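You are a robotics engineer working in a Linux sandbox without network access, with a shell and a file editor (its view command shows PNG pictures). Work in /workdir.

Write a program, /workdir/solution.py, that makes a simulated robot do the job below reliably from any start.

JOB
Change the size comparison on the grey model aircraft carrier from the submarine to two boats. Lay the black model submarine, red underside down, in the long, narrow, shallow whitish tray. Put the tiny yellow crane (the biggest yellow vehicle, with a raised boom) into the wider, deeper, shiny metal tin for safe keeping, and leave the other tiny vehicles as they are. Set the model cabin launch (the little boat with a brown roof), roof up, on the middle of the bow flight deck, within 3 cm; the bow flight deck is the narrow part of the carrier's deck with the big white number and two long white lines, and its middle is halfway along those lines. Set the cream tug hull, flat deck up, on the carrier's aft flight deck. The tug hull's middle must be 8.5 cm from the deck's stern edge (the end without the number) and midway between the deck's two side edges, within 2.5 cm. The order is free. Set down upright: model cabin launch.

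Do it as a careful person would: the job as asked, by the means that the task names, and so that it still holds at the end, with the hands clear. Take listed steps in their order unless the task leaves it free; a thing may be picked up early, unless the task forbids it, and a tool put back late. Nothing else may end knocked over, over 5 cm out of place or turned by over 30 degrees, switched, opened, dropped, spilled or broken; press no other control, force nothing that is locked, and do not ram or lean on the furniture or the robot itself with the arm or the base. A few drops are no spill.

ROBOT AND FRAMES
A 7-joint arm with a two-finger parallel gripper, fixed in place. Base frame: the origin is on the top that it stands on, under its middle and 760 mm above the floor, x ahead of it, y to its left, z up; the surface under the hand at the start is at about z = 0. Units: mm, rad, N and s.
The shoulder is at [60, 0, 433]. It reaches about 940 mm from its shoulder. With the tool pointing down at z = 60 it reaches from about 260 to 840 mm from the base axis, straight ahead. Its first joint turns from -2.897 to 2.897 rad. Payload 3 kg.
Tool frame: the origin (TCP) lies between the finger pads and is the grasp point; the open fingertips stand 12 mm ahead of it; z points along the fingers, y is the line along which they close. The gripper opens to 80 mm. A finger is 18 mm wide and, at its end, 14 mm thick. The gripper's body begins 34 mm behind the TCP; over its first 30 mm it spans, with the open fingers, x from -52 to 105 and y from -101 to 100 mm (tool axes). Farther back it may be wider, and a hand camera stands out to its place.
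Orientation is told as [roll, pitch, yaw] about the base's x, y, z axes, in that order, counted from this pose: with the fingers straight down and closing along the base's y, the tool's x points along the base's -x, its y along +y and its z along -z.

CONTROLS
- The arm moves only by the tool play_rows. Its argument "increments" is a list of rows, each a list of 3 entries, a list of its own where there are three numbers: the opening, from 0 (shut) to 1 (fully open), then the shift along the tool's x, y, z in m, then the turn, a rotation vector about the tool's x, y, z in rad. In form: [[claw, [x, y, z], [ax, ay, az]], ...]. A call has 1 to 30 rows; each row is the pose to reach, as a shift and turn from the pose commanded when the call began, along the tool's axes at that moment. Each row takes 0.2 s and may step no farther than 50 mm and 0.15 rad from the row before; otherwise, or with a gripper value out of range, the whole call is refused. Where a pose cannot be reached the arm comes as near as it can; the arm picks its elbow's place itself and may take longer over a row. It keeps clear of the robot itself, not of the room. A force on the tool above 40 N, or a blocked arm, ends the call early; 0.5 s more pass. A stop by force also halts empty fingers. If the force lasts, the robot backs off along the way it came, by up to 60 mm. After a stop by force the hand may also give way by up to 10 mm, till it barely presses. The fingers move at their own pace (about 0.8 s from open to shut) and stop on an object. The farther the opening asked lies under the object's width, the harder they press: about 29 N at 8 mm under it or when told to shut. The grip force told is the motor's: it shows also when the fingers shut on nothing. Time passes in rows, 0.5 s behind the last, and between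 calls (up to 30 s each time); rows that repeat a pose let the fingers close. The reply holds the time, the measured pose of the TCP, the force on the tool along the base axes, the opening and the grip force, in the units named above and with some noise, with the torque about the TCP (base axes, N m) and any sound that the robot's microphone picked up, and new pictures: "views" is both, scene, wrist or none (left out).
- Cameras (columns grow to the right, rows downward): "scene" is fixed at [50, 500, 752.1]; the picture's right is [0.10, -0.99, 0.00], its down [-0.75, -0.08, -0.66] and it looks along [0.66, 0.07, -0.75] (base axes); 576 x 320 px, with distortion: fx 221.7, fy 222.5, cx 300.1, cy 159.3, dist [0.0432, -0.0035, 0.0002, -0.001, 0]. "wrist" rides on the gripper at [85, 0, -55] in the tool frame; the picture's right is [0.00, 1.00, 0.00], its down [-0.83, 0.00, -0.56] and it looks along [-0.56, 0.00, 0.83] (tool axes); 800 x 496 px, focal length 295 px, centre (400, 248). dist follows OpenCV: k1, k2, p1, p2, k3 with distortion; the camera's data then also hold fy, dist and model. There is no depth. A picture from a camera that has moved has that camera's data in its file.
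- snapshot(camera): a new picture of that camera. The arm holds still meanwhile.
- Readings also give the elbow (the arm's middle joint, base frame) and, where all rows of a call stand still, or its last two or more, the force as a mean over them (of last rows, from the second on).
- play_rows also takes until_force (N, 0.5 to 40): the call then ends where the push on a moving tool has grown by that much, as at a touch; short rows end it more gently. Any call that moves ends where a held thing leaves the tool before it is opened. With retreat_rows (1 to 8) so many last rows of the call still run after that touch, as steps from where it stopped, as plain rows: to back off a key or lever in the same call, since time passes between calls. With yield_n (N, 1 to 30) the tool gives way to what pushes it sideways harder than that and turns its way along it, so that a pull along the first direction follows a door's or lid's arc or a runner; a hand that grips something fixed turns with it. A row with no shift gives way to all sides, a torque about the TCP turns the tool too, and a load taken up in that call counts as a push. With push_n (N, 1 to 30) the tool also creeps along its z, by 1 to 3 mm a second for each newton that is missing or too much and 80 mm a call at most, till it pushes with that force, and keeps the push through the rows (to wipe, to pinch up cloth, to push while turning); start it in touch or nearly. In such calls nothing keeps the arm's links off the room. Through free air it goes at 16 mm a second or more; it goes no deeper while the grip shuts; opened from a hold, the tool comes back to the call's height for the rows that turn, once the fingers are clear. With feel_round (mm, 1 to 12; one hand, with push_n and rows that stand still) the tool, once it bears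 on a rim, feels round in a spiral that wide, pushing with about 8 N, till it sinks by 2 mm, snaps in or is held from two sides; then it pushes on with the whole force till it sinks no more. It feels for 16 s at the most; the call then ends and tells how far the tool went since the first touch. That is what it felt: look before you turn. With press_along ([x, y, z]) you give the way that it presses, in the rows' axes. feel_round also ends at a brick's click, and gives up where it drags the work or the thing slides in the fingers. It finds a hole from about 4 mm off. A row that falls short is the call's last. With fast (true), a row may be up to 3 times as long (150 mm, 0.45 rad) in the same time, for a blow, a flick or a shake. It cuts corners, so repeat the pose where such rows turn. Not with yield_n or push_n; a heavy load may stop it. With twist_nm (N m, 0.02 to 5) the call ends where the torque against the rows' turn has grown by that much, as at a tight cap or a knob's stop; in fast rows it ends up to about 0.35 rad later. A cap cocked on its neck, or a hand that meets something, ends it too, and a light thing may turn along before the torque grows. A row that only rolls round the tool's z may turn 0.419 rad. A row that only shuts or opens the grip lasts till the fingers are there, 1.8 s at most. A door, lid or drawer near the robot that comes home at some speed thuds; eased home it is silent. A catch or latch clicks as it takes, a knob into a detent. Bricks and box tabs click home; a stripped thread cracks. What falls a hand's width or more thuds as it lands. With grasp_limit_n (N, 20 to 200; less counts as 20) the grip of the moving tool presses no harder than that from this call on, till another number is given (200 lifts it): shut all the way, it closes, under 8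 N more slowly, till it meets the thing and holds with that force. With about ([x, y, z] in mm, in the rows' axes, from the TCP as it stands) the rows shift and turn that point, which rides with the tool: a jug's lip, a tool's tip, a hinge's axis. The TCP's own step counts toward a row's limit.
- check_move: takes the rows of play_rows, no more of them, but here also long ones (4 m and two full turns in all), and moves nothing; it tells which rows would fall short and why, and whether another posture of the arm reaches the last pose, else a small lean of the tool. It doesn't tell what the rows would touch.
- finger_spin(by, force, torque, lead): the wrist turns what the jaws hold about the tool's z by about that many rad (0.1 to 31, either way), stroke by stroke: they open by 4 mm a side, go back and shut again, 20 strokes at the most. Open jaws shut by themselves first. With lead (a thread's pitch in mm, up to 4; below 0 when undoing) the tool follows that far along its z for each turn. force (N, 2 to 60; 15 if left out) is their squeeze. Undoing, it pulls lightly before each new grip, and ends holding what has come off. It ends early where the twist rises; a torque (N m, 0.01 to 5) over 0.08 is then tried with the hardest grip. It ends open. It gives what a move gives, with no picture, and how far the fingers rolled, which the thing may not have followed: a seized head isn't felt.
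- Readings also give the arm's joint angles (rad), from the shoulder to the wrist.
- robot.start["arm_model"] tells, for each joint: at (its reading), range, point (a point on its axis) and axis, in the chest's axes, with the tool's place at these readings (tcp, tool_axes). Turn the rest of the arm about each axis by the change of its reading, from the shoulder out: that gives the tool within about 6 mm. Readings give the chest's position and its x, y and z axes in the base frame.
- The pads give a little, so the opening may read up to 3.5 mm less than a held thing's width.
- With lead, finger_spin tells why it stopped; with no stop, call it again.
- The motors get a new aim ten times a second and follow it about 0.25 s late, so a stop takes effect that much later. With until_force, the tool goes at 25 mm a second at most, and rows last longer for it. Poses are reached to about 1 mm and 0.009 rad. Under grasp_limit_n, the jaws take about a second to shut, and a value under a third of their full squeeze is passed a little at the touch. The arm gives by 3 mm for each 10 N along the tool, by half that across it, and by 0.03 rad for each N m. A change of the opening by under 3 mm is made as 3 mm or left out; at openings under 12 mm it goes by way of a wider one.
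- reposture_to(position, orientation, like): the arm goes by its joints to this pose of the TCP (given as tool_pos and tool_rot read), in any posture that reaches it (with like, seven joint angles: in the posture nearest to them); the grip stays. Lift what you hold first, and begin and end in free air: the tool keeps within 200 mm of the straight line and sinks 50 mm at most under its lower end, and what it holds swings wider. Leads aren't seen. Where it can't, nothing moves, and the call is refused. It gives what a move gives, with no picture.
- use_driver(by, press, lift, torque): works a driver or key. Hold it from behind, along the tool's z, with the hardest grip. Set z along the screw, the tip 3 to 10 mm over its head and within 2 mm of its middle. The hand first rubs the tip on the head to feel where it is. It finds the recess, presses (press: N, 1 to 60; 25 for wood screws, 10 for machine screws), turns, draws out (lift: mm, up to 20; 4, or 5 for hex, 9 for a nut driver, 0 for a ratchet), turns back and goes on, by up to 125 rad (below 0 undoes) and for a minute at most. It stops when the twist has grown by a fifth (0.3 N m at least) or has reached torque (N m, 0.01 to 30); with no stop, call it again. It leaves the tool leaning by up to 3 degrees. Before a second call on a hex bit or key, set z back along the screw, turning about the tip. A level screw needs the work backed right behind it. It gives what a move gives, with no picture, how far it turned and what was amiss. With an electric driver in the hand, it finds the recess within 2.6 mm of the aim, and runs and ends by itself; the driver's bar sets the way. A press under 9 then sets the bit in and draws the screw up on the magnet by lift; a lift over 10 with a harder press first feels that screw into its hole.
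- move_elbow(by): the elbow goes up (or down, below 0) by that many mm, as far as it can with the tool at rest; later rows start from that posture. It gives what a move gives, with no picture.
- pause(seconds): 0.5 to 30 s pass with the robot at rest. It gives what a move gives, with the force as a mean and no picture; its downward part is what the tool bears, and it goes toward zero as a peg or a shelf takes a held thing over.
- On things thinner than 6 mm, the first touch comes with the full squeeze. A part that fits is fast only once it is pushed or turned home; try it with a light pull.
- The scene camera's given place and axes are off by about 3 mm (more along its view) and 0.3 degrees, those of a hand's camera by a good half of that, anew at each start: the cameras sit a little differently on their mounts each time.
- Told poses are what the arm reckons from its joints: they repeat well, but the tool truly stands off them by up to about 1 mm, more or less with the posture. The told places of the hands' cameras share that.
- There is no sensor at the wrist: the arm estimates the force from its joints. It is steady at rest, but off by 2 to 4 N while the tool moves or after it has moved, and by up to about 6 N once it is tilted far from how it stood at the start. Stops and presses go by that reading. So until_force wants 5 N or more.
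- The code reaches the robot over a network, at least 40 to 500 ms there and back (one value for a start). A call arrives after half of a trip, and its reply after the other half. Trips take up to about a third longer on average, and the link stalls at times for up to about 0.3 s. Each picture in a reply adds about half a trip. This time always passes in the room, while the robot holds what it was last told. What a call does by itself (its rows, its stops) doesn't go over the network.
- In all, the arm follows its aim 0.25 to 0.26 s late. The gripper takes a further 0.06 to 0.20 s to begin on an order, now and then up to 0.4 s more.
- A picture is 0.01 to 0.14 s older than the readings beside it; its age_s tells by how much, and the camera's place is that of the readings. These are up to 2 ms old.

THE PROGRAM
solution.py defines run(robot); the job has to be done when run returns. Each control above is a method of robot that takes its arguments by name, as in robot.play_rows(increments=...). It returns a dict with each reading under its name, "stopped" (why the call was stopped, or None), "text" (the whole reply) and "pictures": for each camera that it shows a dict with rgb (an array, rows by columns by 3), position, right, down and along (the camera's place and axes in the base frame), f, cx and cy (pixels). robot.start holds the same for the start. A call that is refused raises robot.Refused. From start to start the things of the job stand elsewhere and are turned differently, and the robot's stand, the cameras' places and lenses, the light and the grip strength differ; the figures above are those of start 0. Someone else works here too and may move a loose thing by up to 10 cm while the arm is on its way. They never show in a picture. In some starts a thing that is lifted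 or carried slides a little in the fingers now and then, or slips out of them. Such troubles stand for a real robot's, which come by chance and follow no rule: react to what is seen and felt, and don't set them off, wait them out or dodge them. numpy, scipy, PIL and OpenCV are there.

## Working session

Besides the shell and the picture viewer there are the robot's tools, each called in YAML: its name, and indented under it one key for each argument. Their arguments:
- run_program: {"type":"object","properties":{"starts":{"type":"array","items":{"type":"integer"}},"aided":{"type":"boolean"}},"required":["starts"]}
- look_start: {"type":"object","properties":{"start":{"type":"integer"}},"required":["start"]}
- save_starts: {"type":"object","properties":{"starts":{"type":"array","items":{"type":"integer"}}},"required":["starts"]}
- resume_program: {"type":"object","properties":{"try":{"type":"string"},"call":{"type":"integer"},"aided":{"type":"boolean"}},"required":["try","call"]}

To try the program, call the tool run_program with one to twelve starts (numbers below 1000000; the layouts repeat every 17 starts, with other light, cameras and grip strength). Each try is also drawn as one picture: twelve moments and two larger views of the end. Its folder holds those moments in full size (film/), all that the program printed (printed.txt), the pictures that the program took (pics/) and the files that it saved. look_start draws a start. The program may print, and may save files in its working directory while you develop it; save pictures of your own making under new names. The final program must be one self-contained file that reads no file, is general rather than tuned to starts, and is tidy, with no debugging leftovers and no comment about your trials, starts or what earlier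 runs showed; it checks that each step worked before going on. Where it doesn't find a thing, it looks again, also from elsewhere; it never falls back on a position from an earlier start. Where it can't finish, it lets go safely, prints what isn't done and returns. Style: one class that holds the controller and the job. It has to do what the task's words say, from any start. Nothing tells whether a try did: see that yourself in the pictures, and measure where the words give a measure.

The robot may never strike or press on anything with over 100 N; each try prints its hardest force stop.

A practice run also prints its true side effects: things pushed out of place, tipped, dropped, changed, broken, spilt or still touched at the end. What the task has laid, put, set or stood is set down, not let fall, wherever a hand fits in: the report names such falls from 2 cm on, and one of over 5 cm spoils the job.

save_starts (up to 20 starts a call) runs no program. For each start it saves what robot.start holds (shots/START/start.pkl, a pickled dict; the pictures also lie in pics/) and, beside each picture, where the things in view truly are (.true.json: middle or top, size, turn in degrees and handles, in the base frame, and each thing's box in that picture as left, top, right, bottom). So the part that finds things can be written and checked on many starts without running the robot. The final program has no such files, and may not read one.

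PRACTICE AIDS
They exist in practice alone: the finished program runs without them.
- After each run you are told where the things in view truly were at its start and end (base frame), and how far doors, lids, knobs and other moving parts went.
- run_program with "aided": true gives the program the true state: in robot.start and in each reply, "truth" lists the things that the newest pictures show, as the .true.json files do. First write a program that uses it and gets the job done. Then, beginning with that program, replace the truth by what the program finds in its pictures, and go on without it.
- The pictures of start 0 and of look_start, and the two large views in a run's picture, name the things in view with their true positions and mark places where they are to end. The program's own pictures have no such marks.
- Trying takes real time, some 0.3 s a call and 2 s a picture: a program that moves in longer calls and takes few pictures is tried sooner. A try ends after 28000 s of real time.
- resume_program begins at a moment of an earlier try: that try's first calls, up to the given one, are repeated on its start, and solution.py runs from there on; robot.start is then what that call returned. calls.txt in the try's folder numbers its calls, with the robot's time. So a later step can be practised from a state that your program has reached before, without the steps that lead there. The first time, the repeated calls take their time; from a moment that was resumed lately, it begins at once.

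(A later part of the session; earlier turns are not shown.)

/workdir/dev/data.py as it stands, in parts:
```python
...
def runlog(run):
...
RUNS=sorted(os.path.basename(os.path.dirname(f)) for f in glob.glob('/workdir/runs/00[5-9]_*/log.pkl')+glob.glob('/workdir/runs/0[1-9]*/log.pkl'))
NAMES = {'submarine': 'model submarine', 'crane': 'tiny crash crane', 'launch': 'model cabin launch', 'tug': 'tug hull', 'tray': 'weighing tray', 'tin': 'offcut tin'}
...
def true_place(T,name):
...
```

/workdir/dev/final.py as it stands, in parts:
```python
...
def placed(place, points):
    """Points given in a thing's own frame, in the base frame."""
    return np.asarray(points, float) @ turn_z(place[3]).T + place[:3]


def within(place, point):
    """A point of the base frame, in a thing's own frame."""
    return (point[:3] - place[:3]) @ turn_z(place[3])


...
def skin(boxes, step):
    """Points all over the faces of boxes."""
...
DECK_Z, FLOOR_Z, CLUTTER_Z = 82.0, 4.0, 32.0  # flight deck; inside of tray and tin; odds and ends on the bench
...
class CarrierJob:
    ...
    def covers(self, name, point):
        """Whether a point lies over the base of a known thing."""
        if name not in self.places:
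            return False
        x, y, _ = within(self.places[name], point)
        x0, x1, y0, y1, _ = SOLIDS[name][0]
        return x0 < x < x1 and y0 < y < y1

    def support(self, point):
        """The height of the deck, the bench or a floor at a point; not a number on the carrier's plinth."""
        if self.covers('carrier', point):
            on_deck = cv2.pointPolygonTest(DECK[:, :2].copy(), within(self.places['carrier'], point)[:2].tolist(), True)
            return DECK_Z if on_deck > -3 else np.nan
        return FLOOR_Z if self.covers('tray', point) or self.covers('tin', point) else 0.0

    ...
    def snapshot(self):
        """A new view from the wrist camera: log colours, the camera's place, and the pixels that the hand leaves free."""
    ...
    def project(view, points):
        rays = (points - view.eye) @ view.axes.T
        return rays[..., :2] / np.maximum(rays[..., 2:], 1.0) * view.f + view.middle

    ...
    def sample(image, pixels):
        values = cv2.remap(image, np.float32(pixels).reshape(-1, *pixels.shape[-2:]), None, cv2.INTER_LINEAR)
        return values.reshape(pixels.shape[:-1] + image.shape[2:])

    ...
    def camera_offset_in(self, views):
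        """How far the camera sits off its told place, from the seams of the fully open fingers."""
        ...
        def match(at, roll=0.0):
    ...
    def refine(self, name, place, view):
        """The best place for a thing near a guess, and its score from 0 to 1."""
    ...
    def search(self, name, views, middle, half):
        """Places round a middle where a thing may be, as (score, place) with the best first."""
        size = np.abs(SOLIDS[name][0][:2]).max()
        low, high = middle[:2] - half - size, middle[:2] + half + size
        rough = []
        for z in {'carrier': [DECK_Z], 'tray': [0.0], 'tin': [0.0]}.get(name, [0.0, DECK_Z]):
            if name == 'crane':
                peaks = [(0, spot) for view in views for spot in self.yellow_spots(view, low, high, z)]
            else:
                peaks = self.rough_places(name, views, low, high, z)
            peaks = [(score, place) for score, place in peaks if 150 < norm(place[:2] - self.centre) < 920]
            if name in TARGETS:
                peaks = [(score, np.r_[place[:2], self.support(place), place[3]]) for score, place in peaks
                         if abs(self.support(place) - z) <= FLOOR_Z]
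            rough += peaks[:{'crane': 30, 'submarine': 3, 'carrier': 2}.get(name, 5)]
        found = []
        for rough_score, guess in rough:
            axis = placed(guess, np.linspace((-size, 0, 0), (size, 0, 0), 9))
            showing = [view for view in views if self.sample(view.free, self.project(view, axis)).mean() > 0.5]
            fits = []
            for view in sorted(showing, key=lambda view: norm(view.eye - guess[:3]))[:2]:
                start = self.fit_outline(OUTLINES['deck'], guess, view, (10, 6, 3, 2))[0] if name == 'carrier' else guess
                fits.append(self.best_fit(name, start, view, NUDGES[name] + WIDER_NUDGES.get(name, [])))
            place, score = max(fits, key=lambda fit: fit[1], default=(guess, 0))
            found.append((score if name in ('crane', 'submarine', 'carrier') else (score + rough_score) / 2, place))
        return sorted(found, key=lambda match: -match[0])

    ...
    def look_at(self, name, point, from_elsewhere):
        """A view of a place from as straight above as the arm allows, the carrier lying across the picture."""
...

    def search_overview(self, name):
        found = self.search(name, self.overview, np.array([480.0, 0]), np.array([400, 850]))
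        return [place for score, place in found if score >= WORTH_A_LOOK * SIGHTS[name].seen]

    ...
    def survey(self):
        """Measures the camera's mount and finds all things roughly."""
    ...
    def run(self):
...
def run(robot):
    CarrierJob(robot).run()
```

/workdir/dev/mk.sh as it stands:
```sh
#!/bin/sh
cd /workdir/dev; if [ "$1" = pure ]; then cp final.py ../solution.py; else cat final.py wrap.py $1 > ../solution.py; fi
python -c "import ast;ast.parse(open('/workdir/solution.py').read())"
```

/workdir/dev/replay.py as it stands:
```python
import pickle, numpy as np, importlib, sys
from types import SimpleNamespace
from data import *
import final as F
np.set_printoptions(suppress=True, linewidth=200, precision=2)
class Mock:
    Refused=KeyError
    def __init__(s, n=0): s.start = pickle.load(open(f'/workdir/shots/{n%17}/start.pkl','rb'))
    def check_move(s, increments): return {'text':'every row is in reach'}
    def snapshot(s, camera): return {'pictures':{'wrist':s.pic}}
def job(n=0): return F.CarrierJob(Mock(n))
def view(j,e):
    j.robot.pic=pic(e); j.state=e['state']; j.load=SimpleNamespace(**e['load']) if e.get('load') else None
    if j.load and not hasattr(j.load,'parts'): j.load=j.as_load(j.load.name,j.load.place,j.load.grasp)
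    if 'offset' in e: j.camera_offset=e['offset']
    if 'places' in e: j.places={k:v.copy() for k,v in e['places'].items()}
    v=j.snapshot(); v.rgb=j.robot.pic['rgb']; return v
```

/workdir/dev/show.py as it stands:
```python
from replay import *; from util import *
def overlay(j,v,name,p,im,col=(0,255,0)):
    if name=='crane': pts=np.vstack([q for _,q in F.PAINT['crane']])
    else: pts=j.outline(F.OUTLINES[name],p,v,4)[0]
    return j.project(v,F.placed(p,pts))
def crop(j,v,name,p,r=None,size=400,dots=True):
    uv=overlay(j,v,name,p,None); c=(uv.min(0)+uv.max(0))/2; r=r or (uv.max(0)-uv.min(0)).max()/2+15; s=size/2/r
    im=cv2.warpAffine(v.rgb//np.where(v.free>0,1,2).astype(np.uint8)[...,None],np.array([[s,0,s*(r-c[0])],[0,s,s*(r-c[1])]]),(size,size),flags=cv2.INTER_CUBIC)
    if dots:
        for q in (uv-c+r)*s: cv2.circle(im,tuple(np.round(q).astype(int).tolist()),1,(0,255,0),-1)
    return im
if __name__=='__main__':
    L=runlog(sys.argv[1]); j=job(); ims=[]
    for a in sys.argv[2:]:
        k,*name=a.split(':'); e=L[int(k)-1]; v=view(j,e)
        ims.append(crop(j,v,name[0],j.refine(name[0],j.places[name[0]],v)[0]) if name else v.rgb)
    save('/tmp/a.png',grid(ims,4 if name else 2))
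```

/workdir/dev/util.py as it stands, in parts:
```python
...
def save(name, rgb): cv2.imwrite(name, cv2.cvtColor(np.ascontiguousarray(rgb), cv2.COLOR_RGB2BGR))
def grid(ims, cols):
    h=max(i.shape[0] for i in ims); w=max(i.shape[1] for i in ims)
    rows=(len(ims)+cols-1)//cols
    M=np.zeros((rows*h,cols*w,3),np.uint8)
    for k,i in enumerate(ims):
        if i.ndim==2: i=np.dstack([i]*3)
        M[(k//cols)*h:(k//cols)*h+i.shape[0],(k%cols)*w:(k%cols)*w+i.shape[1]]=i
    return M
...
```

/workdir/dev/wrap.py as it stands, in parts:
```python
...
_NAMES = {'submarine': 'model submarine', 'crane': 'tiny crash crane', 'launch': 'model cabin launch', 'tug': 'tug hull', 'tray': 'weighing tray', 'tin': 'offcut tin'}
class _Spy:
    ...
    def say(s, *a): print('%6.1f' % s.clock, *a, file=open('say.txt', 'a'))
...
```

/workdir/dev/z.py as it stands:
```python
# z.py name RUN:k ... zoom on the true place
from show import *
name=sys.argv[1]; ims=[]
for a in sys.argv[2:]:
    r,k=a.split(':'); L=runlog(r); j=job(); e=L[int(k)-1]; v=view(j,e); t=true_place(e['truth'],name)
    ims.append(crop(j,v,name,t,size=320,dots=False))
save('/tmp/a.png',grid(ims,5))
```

```bash
cd /workdir/dev; grep ' tray ' ../runs/014_start52/say.txt | tail -7 | cut -c1-170; cat > /tmp/n.py <<'E'
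import sys; sys.path.insert(0,'/workdir/dev')
from show import *
L=runlog('014_start52'); j=job(); ims=[]
for k in (1,2,3,4,16,17,18,19,20,23):
    e=L[k-1]; v=view(j,dict(e,offset=L[6]['offset'])); t=true_place(L[-1]['truth'],'tray')
    px=j.project(v,t[:3])
    if 0<px[0]<800 and 0<px[1]<496:
        print(k,px,j.refine('tray',t,v)[1]); ims.append(crop(j,v,'tray',t,size=320,dots=False))
save('/tmp/a.png',grid(ims,4))
E
python /tmp/n.py
```

```text
 104.6 search#21 tray 1 0.48 [622.86 524.14   0.     1.65] err [ 377.5 -283.5    0. ] 7° tilt None rival ['0.48', '0.46'] cpu 0.5
 106.9 search#22 tray 1 0.49 [666.89 524.71   0.     1.64] err [ 380.4 -327.4    0. ] 7° tilt None rival ['0.48', '0.46'] cpu 0.4
 115.1 search#23 tray 1 0.68 [320.62 163.23   0.     1.52] err [ 1.3 -0.6  0. ] 0° tilt None rival ['0.60', '0.44'] cpu 0.4
 115.1 plan submarine tray 55 (array([ 6. ,  0. ,  4.5, 34. ,  0. ]), 0, 0, array([320.6, 163.2,   4. ,   1.5])) cpu 0.3
 131.5 track#27 tray True 0.86 d 1.6 err [-0.2  0.1  0. ] 0° tilt None
 146.7 track#28 tray True 0.56 d 1.2 err [ 1.1 -0.1  0. ] 0° tilt None
 315.2 track#56 tray True 0.69 d 0.4 err [ 0.8 -0.3  0. ] 0° tilt None
1 [606.56 386.33] 0.19804811083114662
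2 [553.42 301.38] 0.5212043113791912
3 [548.94 205.73] 0.3826380509097942
4 [597.82 117.28] 0.43186179055410134
17 [451.57  50.34] 0.4589418698874485
18 [507.8 149.7] 0.4609168080843016
19 [608.55 198.08] 0.49109625696970294
20 [724.33 177.31] 0.49468111675978904
23 [400.34 247.28] 0.6582246775340499
```

View /tmp/a.png

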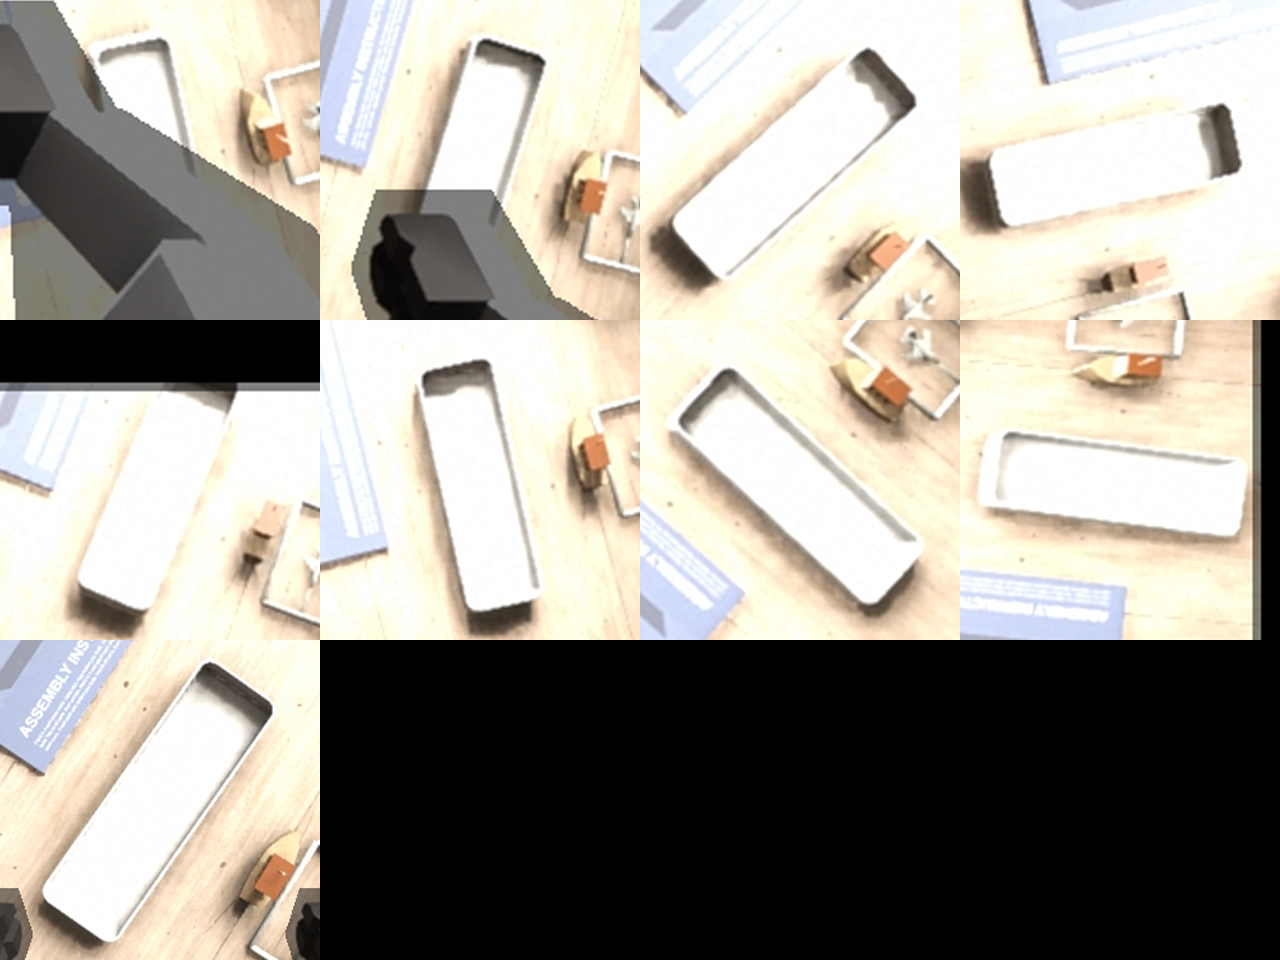

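```bash
cd /workdir/dev; cat > r14.py <<'E'
# offline eval of overview search and close looks: r14.py name [patch]
from replay import *
from multiprocessing import Pool
name=sys.argv[1]
if len(sys.argv)>2: exec(sys.argv[2])
def tp(T,name):
    t=true_place(T,name); t[2]=82*(t[2]>40) if name not in F.TARGETS else t[2]
    return np.r_[F.placed(t,[-4,0,0]),t[3]] if name=='launch' else t
def split(r,t):
    d=[np.linalg.norm(p[:2]-t[:2]) for a,p in r]; hit=[(a,p) for (a,p),x in zip(r,d) if x<10]
    return (hit[0][0] if hit else -1, max([a for (a,p),x in zip(r,d) if x>=45],default=-1), max([a for (a,p),x in zip(r,d) if 10<=x<45],default=-1), np.abs(F.within(t,hit[0][1])[:2]) if hit else np.zeros(2))
def one(run):
    L=runlog(run); j=job(); off=j.camera_offset_in([view(j,dict(e,offset=np.zeros(3))) for e in L[:4]]); out=[]; tag=run[1:3]+'_'+run[9:]
    T=next((e['truth'] for e in L[3:] if (NAMES[name]+('/top' if name=='tray' else '')) in e['truth']),None)
    if T is None: return out
    views=[view(j,dict(e,offset=off)) for e in L[:4]]; j.places={'stand':np.zeros(4),'carrier':L[6]['places']['carrier']}
    out.append(('survey',tag,*split(j.search(name,views,np.array([480.,0]),np.array([400,850])),tp(T,name))))
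    n=0
    for i,e in enumerate(L):
        if e['tag']!='locate:'+name or 'file' not in e or (run[:3]=='013' and i>30): continue
        v=view(j,dict(e,offset=off)); t=tp(e['truth'],name); mid=v.eye+v.axes[2]*(t[2]-v.eye[2])/v.axes[2,2]
        if e['load']: mid=t
        if np.linalg.norm(mid[:2]-t[:2])>100: continue
        n+=1
        if n>3: break
        out.append(('close',tag+':%d'%(i+1),*split(j.search(name,[v],mid,130),t)))
    return out
if __name__=='__main__':
    cv2.setNumThreads(1)
    with Pool(2) as p: R=sum(p.map(one,[r for r in RUNS if r[:3]>='008' and r[:3]!='009'],1),[])
    for k in ('survey','close'):
        S=[r for r in R if r[0]==k]
        print(k,len(S),'median %.2f'%np.median([r[2] for r in S]),'err',np.mean([r[5] for r in S],0),np.max([r[5] for r in S],0),'low',['%s %.2f'%r[1:3] for r in sorted(S,key=lambda r:r[2])[:4]])
        print('   neg',['%s %.2f'%(r[1],r[3]) for r in sorted(S,key=lambda r:-r[3])[:4]],'margin',['%s %.2f'%(r[1],r[2]-max(r[3:5])) for r in sorted(S,key=lambda r:r[2]-max(r[3:5]))[:4]])
E
export OMP_NUM_THREADS=1; time python r14.py tray; time python r14.py tray "F.TINTS['white']=(0,0.2,0.8); F.OUTLINES['tray']=[('white',F.OUTLINES['tray'][0][1])]"
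```

```text
survey 37 median 0.71 err [2.1 0.9] [9.5  3.05] low ['14_52 0.53', '14_59 0.58', '08_8 0.63', '12_13 0.64']
   neg ['10_1 0.60', '14_59 0.58', '10_5 0.57', '08_8 0.57'] margin ['14_52 -0.01', '14_59 -0.00', '11_41 0.04', '12_41 0.05']
close 58 median 0.84 err [0.91 0.55] [1.71 1.35] low ['14_52:23 0.68', '12_46:7 0.75', '11_46:7 0.75', '11_46:8 0.75']
   neg ['11_37:7 0.52', '13_35:20 0.52', '10_30:7 0.52', '11_45:7 0.52'] margin ['14_52:23 0.08', '12_46:7 0.10', '11_46:9 0.10', '14_57:7 0.11']
survey 37 median 0.71 err [2.03 0.9 ] [9.51 3.06] low ['14_52 0.53', '14_59 0.59', '08_8 0.64', '12_13 0.64']
   neg ['10_1 0.60', '14_59 0.59', '10_5 0.58', '08_8 0.57'] margin ['14_52 -0.01', '14_59 -0.00', '11_41 0.06', '13_50 0.07']
close 58 median 0.84 err [0.93 0.55] [1.71 1.35] low ['14_52:23 0.69', '12_46:7 0.74', '11_46:7 0.75', '11_46:8 0.75']
   neg ['10_30:7 0.52', '13_35:20 0.51', '11_37:7 0.51', '13_39:7 0.51'] margin ['14_52:23 0.09', '11_46:9 0.10', '12_46:7 0.10', '11_46:8 0.10']
real	1m27.627s
user	2m48.660s
sys	0m2.124s

real	1m28.084s
user	2m50.295s
sys	0m2.179s
```

```bash
cd /workdir/dev; python - <<'E'
s=open('final.py').read()
def rep(a,b):
    global s
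    assert s.count(a)==1,(s.count(a),a)
    s=s.replace(a,b)
rep("""                         if abs(self.support(place) - z) <= FLOOR_Z]
""","""                         if abs(self.support(place) - z) <= FLOOR_Z]
            elif name != 'carrier':
                peaks = [(score, place) for score, place in peaks if not self.covers('carrier', place)]
""")
open('final.py','w').write(s)
E
export OMP_NUM_THREADS=1; python r14.py tray;  python r14.py tin; python r14.py launch; python r14.py tug
```

```text
survey 37 median 0.71 err [2.1 0.9] [9.5  3.05] low ['14_52 0.53', '14_59 0.58', '08_8 0.63', '12_13 0.64']
   neg ['10_1 0.60', '14_59 0.58', '13_35 0.58', '10_5 0.57'] margin ['14_52 -0.01', '14_59 -0.00', '11_41 0.04', '12_41 0.05']
close 58 median 0.84 err [0.91 0.55] [1.71 1.35] low ['14_52:23 0.68', '12_46:7 0.75', '11_46:7 0.75', '11_46:8 0.75']
   neg ['11_37:7 0.52', '13_35:20 0.52', '10_30:7 0.52', '11_45:7 0.52'] margin ['14_52:23 0.08', '12_46:7 0.10', '11_46:9 0.10', '14_57:7 0.11']
survey 37 median 0.78 err [1.12 1.4 ] [3.72 4.24] low ['14_59 0.70', '14_51 0.71', '10_1 0.72', '13_34 0.72']
   neg ['14_52 0.58', '11_37 0.58', '10_30 0.58', '13_39 0.57'] margin ['14_59 0.14', '10_1 0.16', '11_45 0.16', '13_34 0.16']
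close 51 median 0.73 err [1.02 0.9 ] [3.15 2.41] low ['14_51:40 0.63', '14_51:18 0.64', '12_46:18 0.66', '10_13:14 0.66']
   neg ['14_59:36 0.56', '13_43:24 0.55', '11_46:20 0.55', '11_43:19 0.54'] margin ['12_45:23 0.11', '14_51:40 0.12', '12_46:18 0.15', '13_43:30 0.15']
survey 37 median 0.80 err [0.97 0.97] [3.34 2.99] low ['10_5 0.65', '13_35 0.72', '10_1 0.72', '14_52 0.73']
   neg ['14_52 0.70', '10_1 0.67', '13_35 0.67', '14_53 0.64'] margin ['14_52 0.03', '10_1 0.05', '13_35 0.05', '10_5 0.11']
close 83 median 0.86 err [0.55 0.67] [4.45 3.59] low ['13_34:29 0.39', '14_59:20 0.78', '14_53:21 0.79', '10_5:25 0.79']
   neg ['10_30:41 0.57', '10_5:31 0.53', '14_56:31 0.52', '10_1:36 0.51'] margin ['13_34:29 -0.09', '14_52:48 0.27', '10_5:31 0.31', '10_30:41 0.31']
survey 37 median 0.89 err [1.21 1.16] [5.67 3.34] low ['11_37 0.78', '14_54 0.79', '12_45 0.81', '11_45 0.81']
   neg ['11_37 0.68', '10_5 0.66', '11_36 0.66', '14_57 0.65'] margin ['11_37 0.10', '14_54 0.14', '11_45 0.20', '13_48 0.21']
close 79 median 0.79 err [1.   0.71] [3.34 2.69] low ['14_52:60 0.71', '14_59:33 0.71', '14_59:38 0.72', '10_13:33 0.72']
   neg ['10_5:32 0.61', '11_46:42 0.60', '14_56:32 0.59', '10_15:27 0.59'] margin ['11_46:42 0.18', '14_59:38 0.19', '10_15:27 0.21', '14_52:60 0.22']
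```

```bash
cd /workdir/dev; cat > /tmp/n.py <<'E'
import sys; sys.path.insert(0,'/workdir/dev')
from show import *
ims=[]
for run in ('014_start52','014_start59','010_start1','013_start35','010_start5'):
    L=runlog(run); j=job(); views=[view(j,dict(e,offset=L[6]['offset'])) for e in L[:4]]; j.places={'stand':np.zeros(4),'carrier':L[6]['places']['carrier']}
    t=true_place(L[7]['truth'],'tray')
    r=j.search('tray',views,np.array([480.,0]),np.array([400,850])); print(run,t,[(round(float(a),2),p[:2].round().tolist()) for a,p in r])
    for a,p in [x for x in r if np.linalg.norm(x[1][:2]-t[:2])>45][:2]:
        v=min(views,key=lambda v:np.linalg.norm(v.eye-p[:3])); ims.append(crop(j,v,'tray',p,size=256))
save('/tmp/a.png',grid(ims,5))
E
python /tmp/n.py
```

```text
014_start52 [320.   162.     0.     1.52] [(0.54, [565.0, -380.0]), (0.53, [323.0, 171.0]), (0.47, [276.0, 829.0]), (0.47, [276.0, 829.0]), (0.46, [277.0, 808.0])]
014_start59 [402.   -52.     0.     1.08] [(0.58, [744.0, -408.0]), (0.58, [407.0, -49.0]), (0.51, [411.0, -41.0]), (0.47, [843.0, 455.0]), (0.42, [814.0, 482.0])]
010_start1 [320.   162.     0.     1.52] [(0.76, [321.0, 159.0]), (0.6, [815.0, 138.0]), (0.56, [322.0, 181.0]), (0.46, [273.0, 824.0]), (0.37, [348.0, 824.0])]
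013_start35 [320.   162.     0.     1.52] [(0.84, [321.0, 159.0]), (0.65, [323.0, 174.0]), (0.58, [815.0, 136.0]), (0.47, [278.0, 822.0]), (0.42, [326.0, -343.0])]
010_start5 [310.   -75.     0.     0.94] [(0.65, [308.0, -76.0]), (0.58, [709.0, -439.0]), (0.57, [319.0, -62.0]), (0.52, [806.0, 419.0]), (0.45, [776.0, 446.0])]
```

View /tmp/a.png

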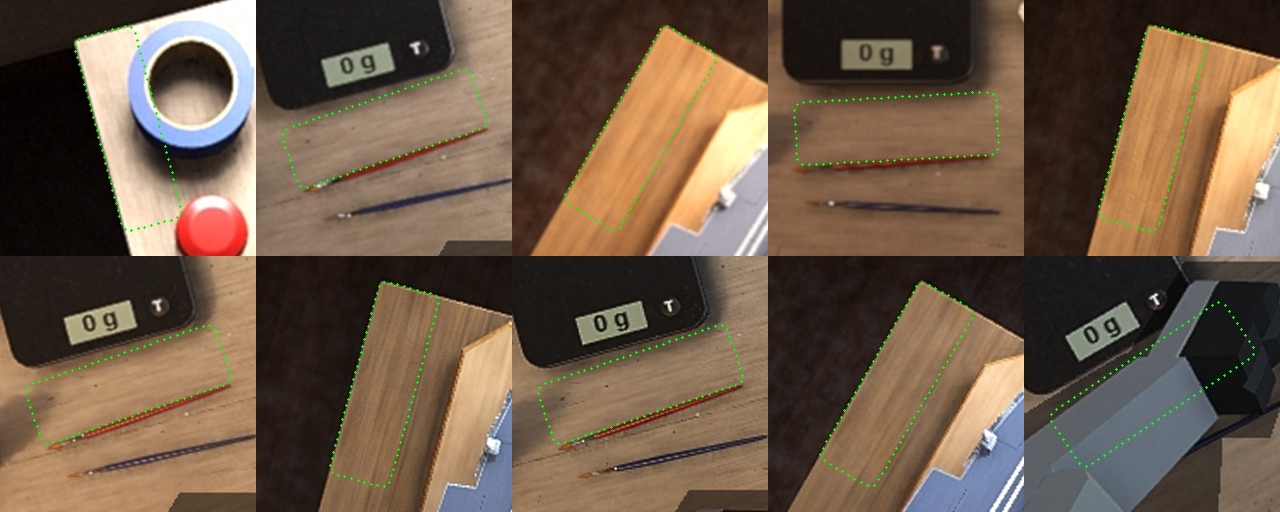

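```bash
cd /workdir/dev; cat > /tmp/n.py <<'E'
import sys; sys.path.insert(0,'/workdir/dev')
from show import *
from collections import defaultdict
S=defaultdict(list); ims=[]
for run in [r for r in RUNS if r[:3]>='008']:
    L=runlog(run); j=job()
    for i,e in enumerate(L[:45]):
        if 'file' not in e: continue
        v=view(j,dict(e,offset=L[5]['offset']))
        for name,hl,hw in (('tray',80,20),('tin',55,35)):
            try: t=true_place(e['truth'],name)
            except KeyError: continue
            t[2]=0
            px=j.project(v,F.placed(t,F.skin([(-hl,hl,-hw,hw,4,4)],5))); fr=j.sample(v.free,px)>0
            if fr.mean()<.5: continue
            c=j.sample(v.log,px)[fr]; w=np.median(c[:,0]-c[:,2])
            px=j.project(v,F.placed(t,F.skin([(-hl-60,hl+60,-hw-60,hw+60,0,0)],5))); fr=j.sample(v.free,px)>0; o=j.sample(v.log,px)[fr]
            S[name].append((w,np.percentile(o[:,0]-o[:,2],70),np.median(c),run[1:3]+'_'+run[9:]+':%d'%(i+1)))
for k in S:
    a=np.array([s[:3] for s in S[k]]); print(k,len(a),'warm',np.percentile(a[:,0],[0,5,50,95,99,100]),'wood',np.percentile(a[:,1],[0,1,5,50,95,100]),'bright',np.percentile(a[:,2],[0,1,5,50]),[s[3] for s in sorted(S[k])[-4:]])
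E
python /tmp/n.py; python z.py tin 014_start51:40 014_start51:18 012_start46:18 010_start13:14 014_start59:36 014_start52:35 014_start53:19 014_start54:17 014_start55:19 014_start56:19
```

```text
tray 549 warm [-0.16 -0.11  0.01  0.13  0.17  0.19] wood [-0.    0.03  0.05  0.22  0.32  0.36] bright [4.07 4.25 4.44 5.47] ['10_30:12', '14_59:15', '10_30:38', '14_59:13']
tin 586 warm [-0.19 -0.05  0.09  0.24  0.29  0.33] wood [0.05 0.08 0.11 0.27 0.36 0.38] bright [4.01 4.13 4.27 4.65] ['11_50:45', '11_50:30', '11_36:20', '14_59:20']
```

View /tmp/a.png

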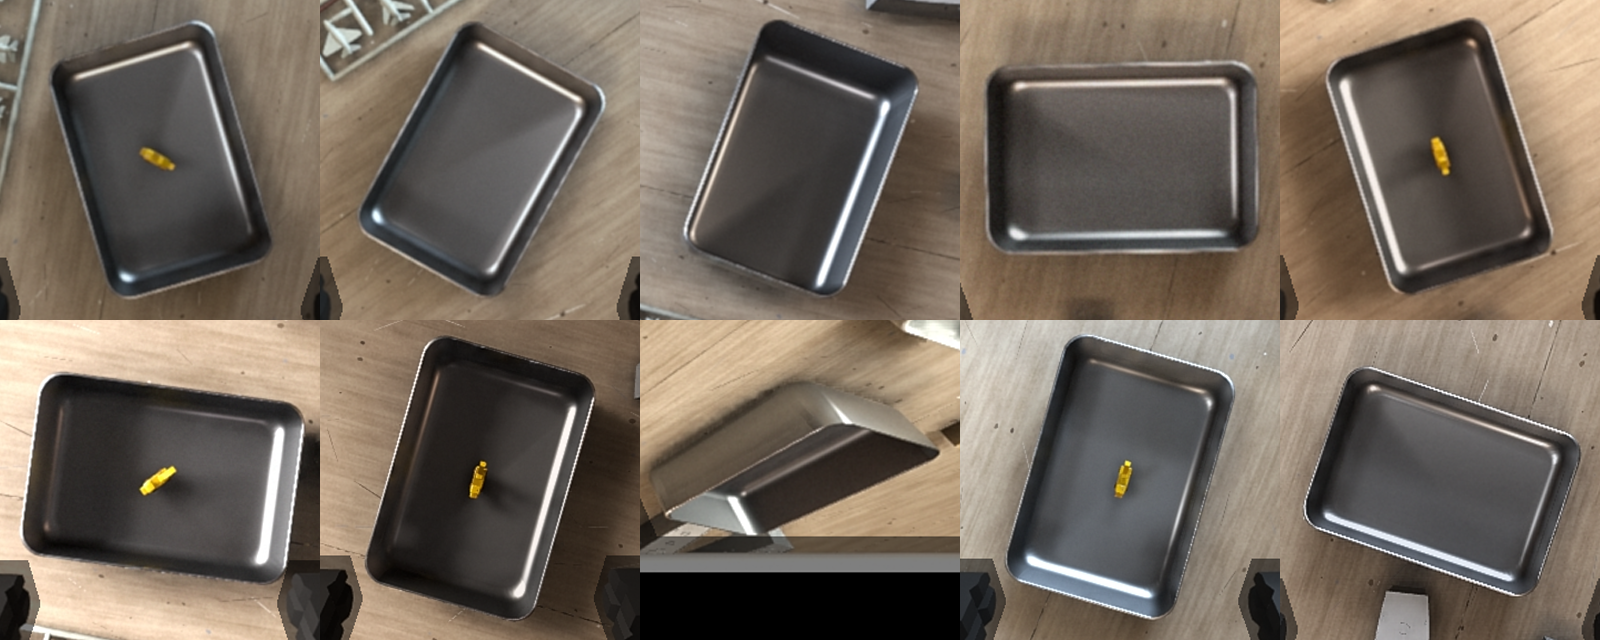

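```bash
cd /workdir/dev; cat > /tmp/n.py <<'E'
import sys; sys.path.insert(0,'/workdir/dev')
from show import *
from multiprocessing import Pool
def feat(j,name,p,v):
    hl,hw={'tray':(90,28),'tin':(65,45)}[name]
    out=[]
    for pts in (F.skin([(-hl+10,hl-10,-hw+8,hw-8,4,4)],5), F.skin([(-hl-30,hl+30,-hw-30,hw+30,0,0)],5)):
        if pts[0,2]==0: pts=pts[(np.abs(pts[:,0])>hl+10)|(np.abs(pts[:,1])>hw+10)]
        px=j.project(v,F.placed(p,pts)); fr=j.sample(v.free,px)>0; out.append(j.sample(v.log,px)[fr])
    i,o=out
    if len(i)<20 or len(o)<20: return None
    m=np.median(i,0); d=np.linalg.norm(o-m,axis=1)
    return (np.percentile(i[:,2],60)-np.percentile(o[:,2],75), np.percentile(d,25), np.percentile(i[:,2],60), np.median(np.linalg.norm(i-m,axis=1)), np.median(o)-np.median(i))
def one(run):
    L=runlog(run); j=job(); R=[]
    views=[view(j,dict(e,offset=L[6]['offset'])) for e in L[:4]]; j.places={'stand':np.zeros(4),'carrier':L[6]['places']['carrier']}
    for name in ('tray','tin'):
        t=true_place(L[7]['truth'],name); t[2]=0
        for a,p in j.search(name,views,np.array([480.,0]),np.array([400,850])):
            d=np.linalg.norm(p[:2]-t[:2])
            if 10<d<60: continue
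            v=min([v for v in views if j.sample(v.free,j.project(v,F.placed(p,np.linspace((-80,0,0),(80,0,0),9)))).mean()>.5] or views,key=lambda v:np.linalg.norm(v.eye-p[:3]))
            f=feat(j,name,p,v)
            if f: R.append((name,'pos' if d<=10 else 'neg',run[1:3]+'_'+run[9:],a,*f,*p[:2]))
    for i,e in enumerate(L[:60]):
        for name in ('tray','tin'):
            if e['tag'] in ('locate:'+name,'bring_over:'+name,'locate:'+{'tray':'submarine','tin':'crane'}[name]) and 'file' in e:
                v=view(j,dict(e,offset=L[6]['offset'])); t=true_place(e['truth'],name); t[2]=0
                if np.linalg.norm(v.eye[:2]-t[:2])<150:
                    f=feat(j,name,t,v)
                    if f: R.append((name,'close',run[1:3]+'_'+run[9:]+':%d'%(i+1),1,*f,*t[:2]))
    return R
cv2.setNumThreads(1)
with Pool(2) as p: R=sum(p.map(one,[r for r in RUNS if r[:3]>='008' and r[:3]!='009'],1),[])
pickle.dump(R,open('/tmp/f.pkl','wb'))
for name in ('tray','tin'):
    for k in ('pos','close','neg'):
        S=[r for r in R if r[:2]==(name,k) and r[3]>0.48]; a=np.array([r[4:9] for r in S]); print(name,k,len(S))
        for c,l in enumerate(('blue-ring75','dist25','blue','uneven','darker')): print('    ',l,np.percentile(a[:,c],[0,5,25,50,75,95,100]))
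E
OMP_NUM_THREADS=1 python /tmp/n.py
```

```text
tray pos 38
     blue-ring75 [0.   0.15 0.19 0.28 0.31 0.35 0.4 ]
     dist25 [0.   0.15 0.24 0.35 0.39 0.43 0.52]
     blue [5.34 5.36 5.52 5.6  5.63 5.63 5.63]
     uneven [0.   0.   0.01 0.03 0.08 0.12 0.15]
     darker [-0.37 -0.33 -0.3  -0.27 -0.2  -0.11 -0.  ]
tray close 166
     blue-ring75 [-0.41 -0.23 -0.06  0.12  0.32  0.37  0.41]
     dist25 [0.1  0.14 0.18 0.28 0.41 0.47 0.6 ]
     blue [4.75 4.98 5.21 5.43 5.57 5.63 5.63]
     uneven [0.   0.   0.07 0.19 0.34 0.49 0.62]
     darker [-0.36 -0.34 -0.29 -0.08  0.14  0.29  0.42]
tray neg 37
     blue-ring75 [-0.    0.01  0.04  0.21  0.42  0.62  0.7 ]
     dist25 [0.04 0.05 0.21 0.43 0.69 0.98 1.08]
     blue [4.31 4.38 4.87 5.03 5.3  5.39 5.39]
     uneven [0.03 0.04 0.05 0.07 0.17 0.27 0.27]
     darker [-1.71 -1.58 -1.42 -1.06 -0.41 -0.14 -0.13]
tin pos 37
     blue-ring75 [-0.83 -0.69 -0.48 -0.39 -0.28 -0.15 -0.12]
     dist25 [0.23 0.27 0.36 0.49 0.62 1.05 1.24]
     blue [4.38 4.5  4.58 4.66 4.79 4.87 5.  ]
     uneven [0.06 0.08 0.14 0.19 0.25 0.31 0.79]
     darker [0.19 0.25 0.32 0.38 0.5  0.76 0.82]
tin close 178
     blue-ring75 [-1.05 -0.81 -0.65 -0.51 -0.4  -0.02  0.61]
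     dist25 [0.07 0.27 0.41 0.56 0.74 1.05 1.29]
     blue [4.12 4.29 4.5  4.62 4.72 5.18 5.48]
     uneven [0.06 0.09 0.12 0.17 0.29 0.49 0.88]
     darker [-0.47  0.06  0.36  0.5   0.63  0.75  1.14]
tin neg 110
     blue-ring75 [-1.52 -0.58 -0.38 -0.21 -0.07  0.02  0.09]
     dist25 [0.08 0.23 0.5  0.59 0.69 0.83 0.93]
     blue [3.84 4.2  4.51 5.05 5.23 5.38 5.54]
     uneven [0.06 0.07 0.09 0.4  0.54 0.73 0.88]
     darker [-1.46 -1.27 -0.88 -0.44  0.26  0.53  1.23]
```

```bash
cd /workdir/dev; python - <<'E'
s=open('/tmp/n.py').read()
a=s.index("    return (np.percentile(i[:,2],60)"); b=s.index("def one")
s=s[:a]+"    B=v.log[...,2][v.free>0]; p=np.percentile(i[:,2],85); return (p-np.percentile(B,99),p-np.percentile(B,95),p-np.percentile(o[:,2],90),p,p-np.percentile(B,90))\n"+s[b:]
s=s.replace("('blue-ring75','dist25','blue','uneven','darker')","('p99','p95','ring90','abs','p90')").replace("for name in ('tray','tin')","for name in ('tray',)")
open('/tmp/n.py','w').write(s)
E
OMP_NUM_THREADS=1 python /tmp/n.py
```

```text
tray pos 38
     p99 [-0.03 -0.02  0.    0.    0.02  0.09  0.16]
     p95 [-0.02  0.    0.03  0.07  0.16  0.26  0.31]
     ring90 [0.   0.09 0.15 0.22 0.28 0.34 0.37]
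     abs [5.37 5.39 5.55 5.63 5.63 5.63 5.63]
     p90 [-0.01  0.01  0.08  0.13  0.22  0.3   0.35]
tray close 166
     p99 [-0.67 -0.36 -0.19 -0.02  0.    0.01  0.01]
     p95 [-0.42 -0.24 -0.09  0.01  0.12  0.17  0.24]
     ring90 [-0.35 -0.13 -0.01  0.14  0.28  0.35  0.4 ]
     abs [4.8  5.16 5.33 5.49 5.61 5.63 5.63]
     p90 [-0.36 -0.21 -0.06  0.04  0.18  0.25  0.34]
tray neg 37
     p99 [-1.24 -1.1  -0.63 -0.5  -0.17 -0.09 -0.03]
     p95 [-1.2  -0.96 -0.61 -0.3  -0.11 -0.04 -0.  ]
     ring90 [-0.34 -0.28 -0.03  0.01  0.04  0.06  0.07]
     abs [4.34 4.41 4.89 5.09 5.37 5.46 5.49]
     p90 [-1.17 -0.91 -0.58 -0.17 -0.05 -0.01  0.03]
```

```bash
cd /workdir/dev; python - <<'E'
s=open('final.py').read()
def rep(a,b):
    global s
    assert s.count(a)==1,(s.count(a),a)
    s=s.replace(a,b)
rep("""    def search_overview(self, name):
        found = self.search(name, self.overview, np.array([480.0, 0]), np.array([400, 850]))
""","""    def dullness(self, place):
        \"\"\"How much darker a tray's floor at this place looks than the whitest things in the overview.\"\"\"
        floor, gaps = placed(place, skin([(-80, 80, -20, 20, FLOOR_Z, FLOOR_Z)], 5)), []
        for view in self.overview:
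            pixels, blue = self.project(view, floor), view.log[..., 2].copy()
            if self.sample(view.free, pixels).mean() > 0.7:
                gaps.append(np.percentile(blue, 99) - np.percentile(self.sample(blue, pixels), 85))
        return np.clip(np.median(gaps or [0.3]), 0, 0.3)

    def search_overview(self, name):
        found = self.search(name, self.overview, np.array([480.0, 0]), np.array([400, 850]))
        if name == 'tray':
            found.sort(key=lambda match: self.dullness(match[1]) - match[0])
""")
open('final.py','w').write(s)
E
cat > x_neg.py <<'E'

class _X(_Dev):
    def run(s):
        s.survey()
        for name in ('tray', 'tin', 'launch', 'tug', 'crane', 'submarine'):
            t = s.robot.truth[_NAMES.get(name, '') + ('/top' if name == 'tray' else '')]; t = np.array(t.get('centre', t.get('top')), float)
            c = s.search_overview(name); seen = []
            s.robot.say('NEG order', name, [int(norm(p[:2] - t[:2])) for p in c])
            for p in c:
                if norm(p[:2] - t[:2]) > 80 and len(seen) < 2 and all(norm(p[:2] - q[:2]) > 60 for q in seen):
                    seen.append(p); v = s.look_at(name, p, False); s.robot.log[-1]['tag'] = 'neg:' + name
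                    r = [(round(float(a), 2), q.round(2).tolist()) for a, q in s.search(name, [v], p, 130) if norm(q[:2] - t[:2]) > 60]
                    s.robot.say('NEG #%d' % s.robot.npic, name, p.round(), r[:1])
        s.snapshot()
def run(robot):
    np.set_printoptions(suppress=True, linewidth=200)
    spy = _Spy(robot); spy.job = _X(spy); spy.job.run()
E
./mk.sh x_neg.py
```

```text
(no output)
```

run_program:
  starts: [52,59,37,1]
  aided: true

```text
start 52: the program ran to its end; ended at 125 s after 38 calls; force stops 0; side effects: none; picture: runs/015_start52/film.png
truly, at the start (base frame, mm): model submarine middle [619.0, 165.0, 99.0], turned -87.0 degrees; weighing tray top [320.0, 162.0, 1.0], turned 87.0 degrees; tiny crash crane middle [623.0, 338.0, 92.0], turned -90.0 degrees; offcut tin middle [389.0, 455.0, 14.0], turned -88.0 degrees; model cabin launch middle [238.0, 159.0, 16.0], turned -90.0 degrees; bow flight deck top [652.0, 530.0, 82.0], turned -90.0 degrees; tug hull middle [355.0, 587.0, 10.0], turned -85.0 degrees; aft flight deck top [638.0, 165.0, 82.0], turned -90.0 degrees; weighing tray middle [320.0, 162.0, 7.0], turned 87.0 degrees; tiny jet middle [190.0, 172.0, 4.0], turned -90.0 degrees; spare runner middle [190.0, 170.0, 2.0], turned -90.0 degrees; tiny folded-wing radar plane middle [505.0, 353.0, 12.0], turned -90.0 degrees; tiny narrow delta jet middle [497.0, 386.0, 9.0], turned -90.0 degrees; sprue corner middle [497.0, 212.0, 2.0], turned -90.0 degrees; tiny wide-winged bomber middle [548.0, 370.0, 28.0], turned -90.0 degrees; tiny short-winged fighter middle [498.0, 424.0, 8.0], turned -90.0 degrees
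truly, at the end (base frame, mm): model submarine middle [619.0, 165.0, 99.0], turned -87.0 degrees; weighing tray top [320.0, 162.0, 1.0], turned 87.0 degrees; tiny crash crane middle [623.0, 338.0, 92.0], turned -90.0 degrees; offcut tin middle [389.0, 455.0, 14.0], turned -88.0 degrees; model cabin launch middle [238.0, 159.0, 16.0], turned -90.0 degrees; bow flight deck top [652.0, 530.0, 82.0], turned -90.0 degrees; tug hull middle [355.0, 587.0, 10.0], turned -85.0 degrees; aft flight deck top [638.0, 165.0, 82.0], turned -90.0 degrees; dial middle [520.0, -260.0, 48.0], turned to 0.0 degrees (shut 0.0, open 355.0); kitchen timer middle [520.0, -260.0, 17.0], turned -90.0 degrees; masking tape middle [500.0, -400.0, 13.0], turned -90.0 degrees; microfibre cloth middle [253.0, -343.0, 3.0], its own corners [[160.0, -245.0, 3.0], [154.0, -430.0, 3.0], [340.0, -437.0, 3.0], [346.0, -251.0, 3.0]], 100% lying open; booklet cover middle [464.0, 80.0, 3.0], turned to -0.0 degrees (shut 0.0, open 180.0); instruction booklet middle [464.0, 80.0, 1.0], turned -91.0 degrees; dusting brush middle [165.0, -170.0, 16.0], turned -87.0 degrees
truly, parts that move: dial turns from 0 (shut) to 355 (open) degrees: 0 at the start, 0 to 0 on the way, 0 at the end; booklet cover turns from 0 (shut) to 180 (open) degrees: -0 at the start, -0 to -0 on the way, -0 at the end; kitchen scale tare button slides from 0 (shut) to 2 (open) mm: -0 at the start, -0 to -0 on the way, -0 at the end

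start 59: the program ran to its end; ended at 108 s after 33 calls; force stops 0; side effects: none; picture: runs/015_start59/film.png
truly, at the start (base frame, mm): model submarine middle [625.0, -250.0, 99.0], turned -132.0 degrees; weighing tray top [402.0, -52.0, 1.0], turned 62.0 degrees; tiny crash crane middle [751.0, -131.0, 92.0], turned -135.0 degrees; offcut tin middle [668.0, 141.0, 14.0], turned -60.0 degrees; model cabin launch middle [587.0, -20.0, 16.0], turned -135.0 degrees; bow flight deck top [907.0, -15.0, 82.0], turned -135.0 degrees; tug hull middle [798.0, 268.0, 10.0], turned -130.0 degrees; aft flight deck top [639.0, -264.0, 82.0], turned -135.0 degrees; tiny jet middle [327.0, 58.0, 4.0], turned -135.0 degrees; spare runner middle [325.0, 57.0, 2.0], turned -135.0 degrees; frigate hull middle [615.0, 361.0, 9.0], turned -138.0 degrees; destroyer hull middle [672.0, 318.0, 9.0], turned -123.0 degrees; weighing tray middle [402.0, -52.0, 7.0], turned 62.0 degrees
truly, at the end (base frame, mm): model submarine middle [625.0, -250.0, 99.0], turned -132.0 degrees; weighing tray top [402.0, -52.0, 1.0], turned 62.0 degrees; tiny crash crane middle [751.0, -131.0, 92.0], turned -135.0 degrees; offcut tin middle [668.0, 141.0, 14.0], turned -60.0 degrees; model cabin launch middle [587.0, -20.0, 16.0], turned -135.0 degrees; tug hull middle [798.0, 268.0, 10.0], turned -130.0 degrees; aft flight deck top [639.0, -264.0, 82.0], turned -135.0 degrees; model aircraft carrier middle [771.0, -128.0, 96.0], turned -135.0 degrees; tiny tow tractor middle [797.0, -106.0, 87.0], turned -135.0 degrees; sprue stub middle [646.0, -105.0, 7.0], turned -135.0 degrees; ship nameplate middle [723.0, -77.0, 26.0], turned -135.0 degrees; tiny forklift middle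 [639.0, -93.0, 5.0], turned -135.0 degrees; sprue stub middle [630.0, -97.0, 2.0], turned -135.0 degrees; short dark pinned offcut middle [574.0, -185.0, 4.0], turned -135.0 degrees; sprue stub middle [619.0, -90.0, 2.0], turned -135.0 degrees; tiny wide-winged bomber middle [720.0, -54.0, 28.0], turned -135.0 degrees
truly, parts that move: kitchen scale tare button slides from 0 (shut) to 2 (open) mm: -0 at the start, -0 to -0 on the way, -0 at the end; booklet cover turns from 0 (shut) to 180 (open) degrees: -0 at the start, -0 to -0 on the way, -0 at the end; left table drawer slides from 0 (shut) to 310 (open) mm: 0 at the start, 0 to 0 on the way, 0 at the end

start 37: the program ran to its end; ended at 113 s after 36 calls; force stops 0; side effects: none; picture: runs/015_start37/film.png
truly, at the start (base frame, mm): model submarine middle [619.0, 265.0, 99.0], turned -87.0 degrees; weighing tray top [347.0, 310.0, 1.0], turned 95.0 degrees; tiny crash crane middle [623.0, 438.0, 92.0], turned -90.0 degrees; offcut tin middle [303.0, 516.0, 14.0], turned -87.0 degrees; model cabin launch middle [206.0, 429.0, 16.0], turned -90.0 degrees; bow flight deck top [652.0, 630.0, 82.0], turned -90.0 degrees; tug hull middle [434.0, 683.0, 10.0], turned -85.0 degrees; aft flight deck top [638.0, 265.0, 82.0], turned -90.0 degrees; plain light sprue rod middle [529.0, 190.0, 4.0], turned -90.0 degrees; light runner with three pins middle [518.0, 205.0, 5.0], turned -90.0 degrees; booklet cover middle [464.0, 180.0, 3.0], turned to -0.0 degrees (shut 0.0, open 180.0); thin dark sprue rod middle [497.0, 214.0, 4.0], turned -87.0 degrees; stubby thick light offcut middle [490.0, 212.0, 5.0], turned -90.0 degrees; long light runner with a short branch middle [508.0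, 230.0, 5.0], turned -90.0 degrees; thick dark runner with an end pin middle [531.0, 238.0, 5.0], turned -90.0 degrees; long light runner with a long branch middle [497.0, 236.0, 5.0], turned -90.0 degrees
truly, at the end (base frame, mm): model submarine middle [619.0, 265.0, 99.0], turned -87.0 degrees; weighing tray top [347.0, 310.0, 1.0], turned 95.0 degrees; offcut tin middle [303.0, 516.0, 14.0], turned -87.0 degrees; model cabin launch middle [206.0, 429.0, 16.0], turned -90.0 degrees; bow flight deck top [652.0, 630.0, 82.0], turned -90.0 degrees; tug hull middle [434.0, 683.0, 10.0], turned -85.0 degrees; aft flight deck top [638.0, 265.0, 82.0], turned -90.0 degrees; dial middle [520.0, -160.0, 48.0], turned to 0.0 degrees (shut 0.0, open 355.0); kitchen timer middle [520.0, -160.0, 17.0], turned -90.0 degrees; masking tape middle [500.0, -300.0, 13.0], turned -90.0 degrees; microfibre cloth middle [253.0, -243.0, 3.0], its own corners [[160.0, -145.0, 3.0], [154.0, -330.0, 3.0], [340.0, -337.0, 3.0], [346.0, -151.0, 3.0]], 100% lying open; dusting brush middle [165.0, -70.0, 16.0], turned -87.0 degrees; booklet cover middle [464.0, 180.0, 3.0], turned to -0.0 degrees (shut 0.0, open 180.0); cork sanding block middle [190.0, 100.0, 12.0], turned -82.0 degrees; long light runner with a short branch middle [508.0, 230.0, 5.0], turned -90.0 degrees
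truly, parts that move: booklet cover turns from 0 (shut) to 180 (open) degrees: -0 at the start, -0 to -0 on the way, -0 at the end; dial turns from 0 (shut) to 355 (open) degrees: 0 at the start, 0 to 0 on the way, 0 at the end; kitchen scale tare button slides from 0 (shut) to 2 (open) mm: -0 at the start, -0 to -0 on the way, -0 at the end

start 1: the program ran to its end; ended at 123 s after 34 calls; force stops 0; side effects: none; picture: runs/015_start1/film.png
truly, at the start (base frame, mm): model submarine middle [619.0, 165.0, 99.0], turned -87.0 degrees; weighing tray top [320.0, 162.0, 1.0], turned 87.0 degrees; tiny crash crane middle [623.0, 338.0, 92.0], turned -90.0 degrees; offcut tin middle [389.0, 455.0, 14.0], turned -88.0 degrees; model cabin launch middle [238.0, 159.0, 16.0], turned -90.0 degrees; bow flight deck top [652.0, 530.0, 82.0], turned -90.0 degrees; tug hull middle [355.0, 587.0, 10.0], turned -85.0 degrees; aft flight deck top [638.0, 165.0, 82.0], turned -90.0 degrees; booklet cover middle [464.0, 80.0, 3.0], turned to -0.0 degrees (shut 0.0, open 180.0); instruction booklet middle [464.0, 80.0, 1.0], turned -91.0 degrees; plain light sprue rod middle [529.0, 91.0, 4.0], turned -90.0 degrees; light runner with three pins middle [518.0, 105.0, 5.0], turned -90.0 degrees; stubby thick light offcut middle [490.0, 112.0, 5.0], turned -90.0 degrees; thin dark sprue rod middle [497.0, 114.0, 4.0], turned -87.0 degrees; dial middle [520.0, -260.0, 48.0], turned to 0.0 degrees (shut 0.0, open 355.0); long light runner with a short branch middle [508.0, 130.0, 5.0], turned -90.0 degrees
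truly, at the end (base frame, mm): model submarine middle [619.0, 165.0, 99.0], turned -87.0 degrees; tug hull middle [355.0, 587.0, 10.0], turned -85.0 degrees; aft flight deck top [638.0, 165.0, 82.0], turned -90.0 degrees; dusting brush middle [165.0, -170.0, 16.0], turned -87.0 degrees; cork sanding block middle [190.0, 0.0, 12.0], turned -82.0 degrees; microfibre cloth middle [253.0, -343.0, 3.0], its own corners [[160.0, -245.0, 3.0], [154.0, -430.0, 3.0], [340.0, -437.0, 3.0], [346.0, -251.0, 3.0]], 100% lying open; spare runner middle [190.0, 170.0, 2.0], turned -90.0 degrees; weighing tray middle [320.0, 162.0, 7.0], turned 87.0 degrees; booklet cover middle [464.0, 80.0, 3.0], turned to -0.0 degrees (shut 0.0, open 180.0); instruction booklet middle [464.0, 80.0, 1.0], turned -91.0 degrees; light runner with three pins middle [518.0, 105.0, 5.0], turned -90.0 degrees; long light runner with a long branch middle [497.0, 136.0, 5.0], turned -90.0 degrees; long light runner with a short branch middle [508.0, 130.0, 5.0], turned -90.0 degrees
truly, parts that move: booklet cover turns from 0 (shut) to 180 (open) degrees: -0 at the start, -0 to -0 on the way, -0 at the end; dial turns from 0 (shut) to 355 (open) degrees: 0 at the start, 0 to 0 on the way, 0 at the end; kitchen scale tare button slides from 0 (shut) to 2 (open) mm: -0 at the start, -0 to -0 on the way, -0 at the end
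```

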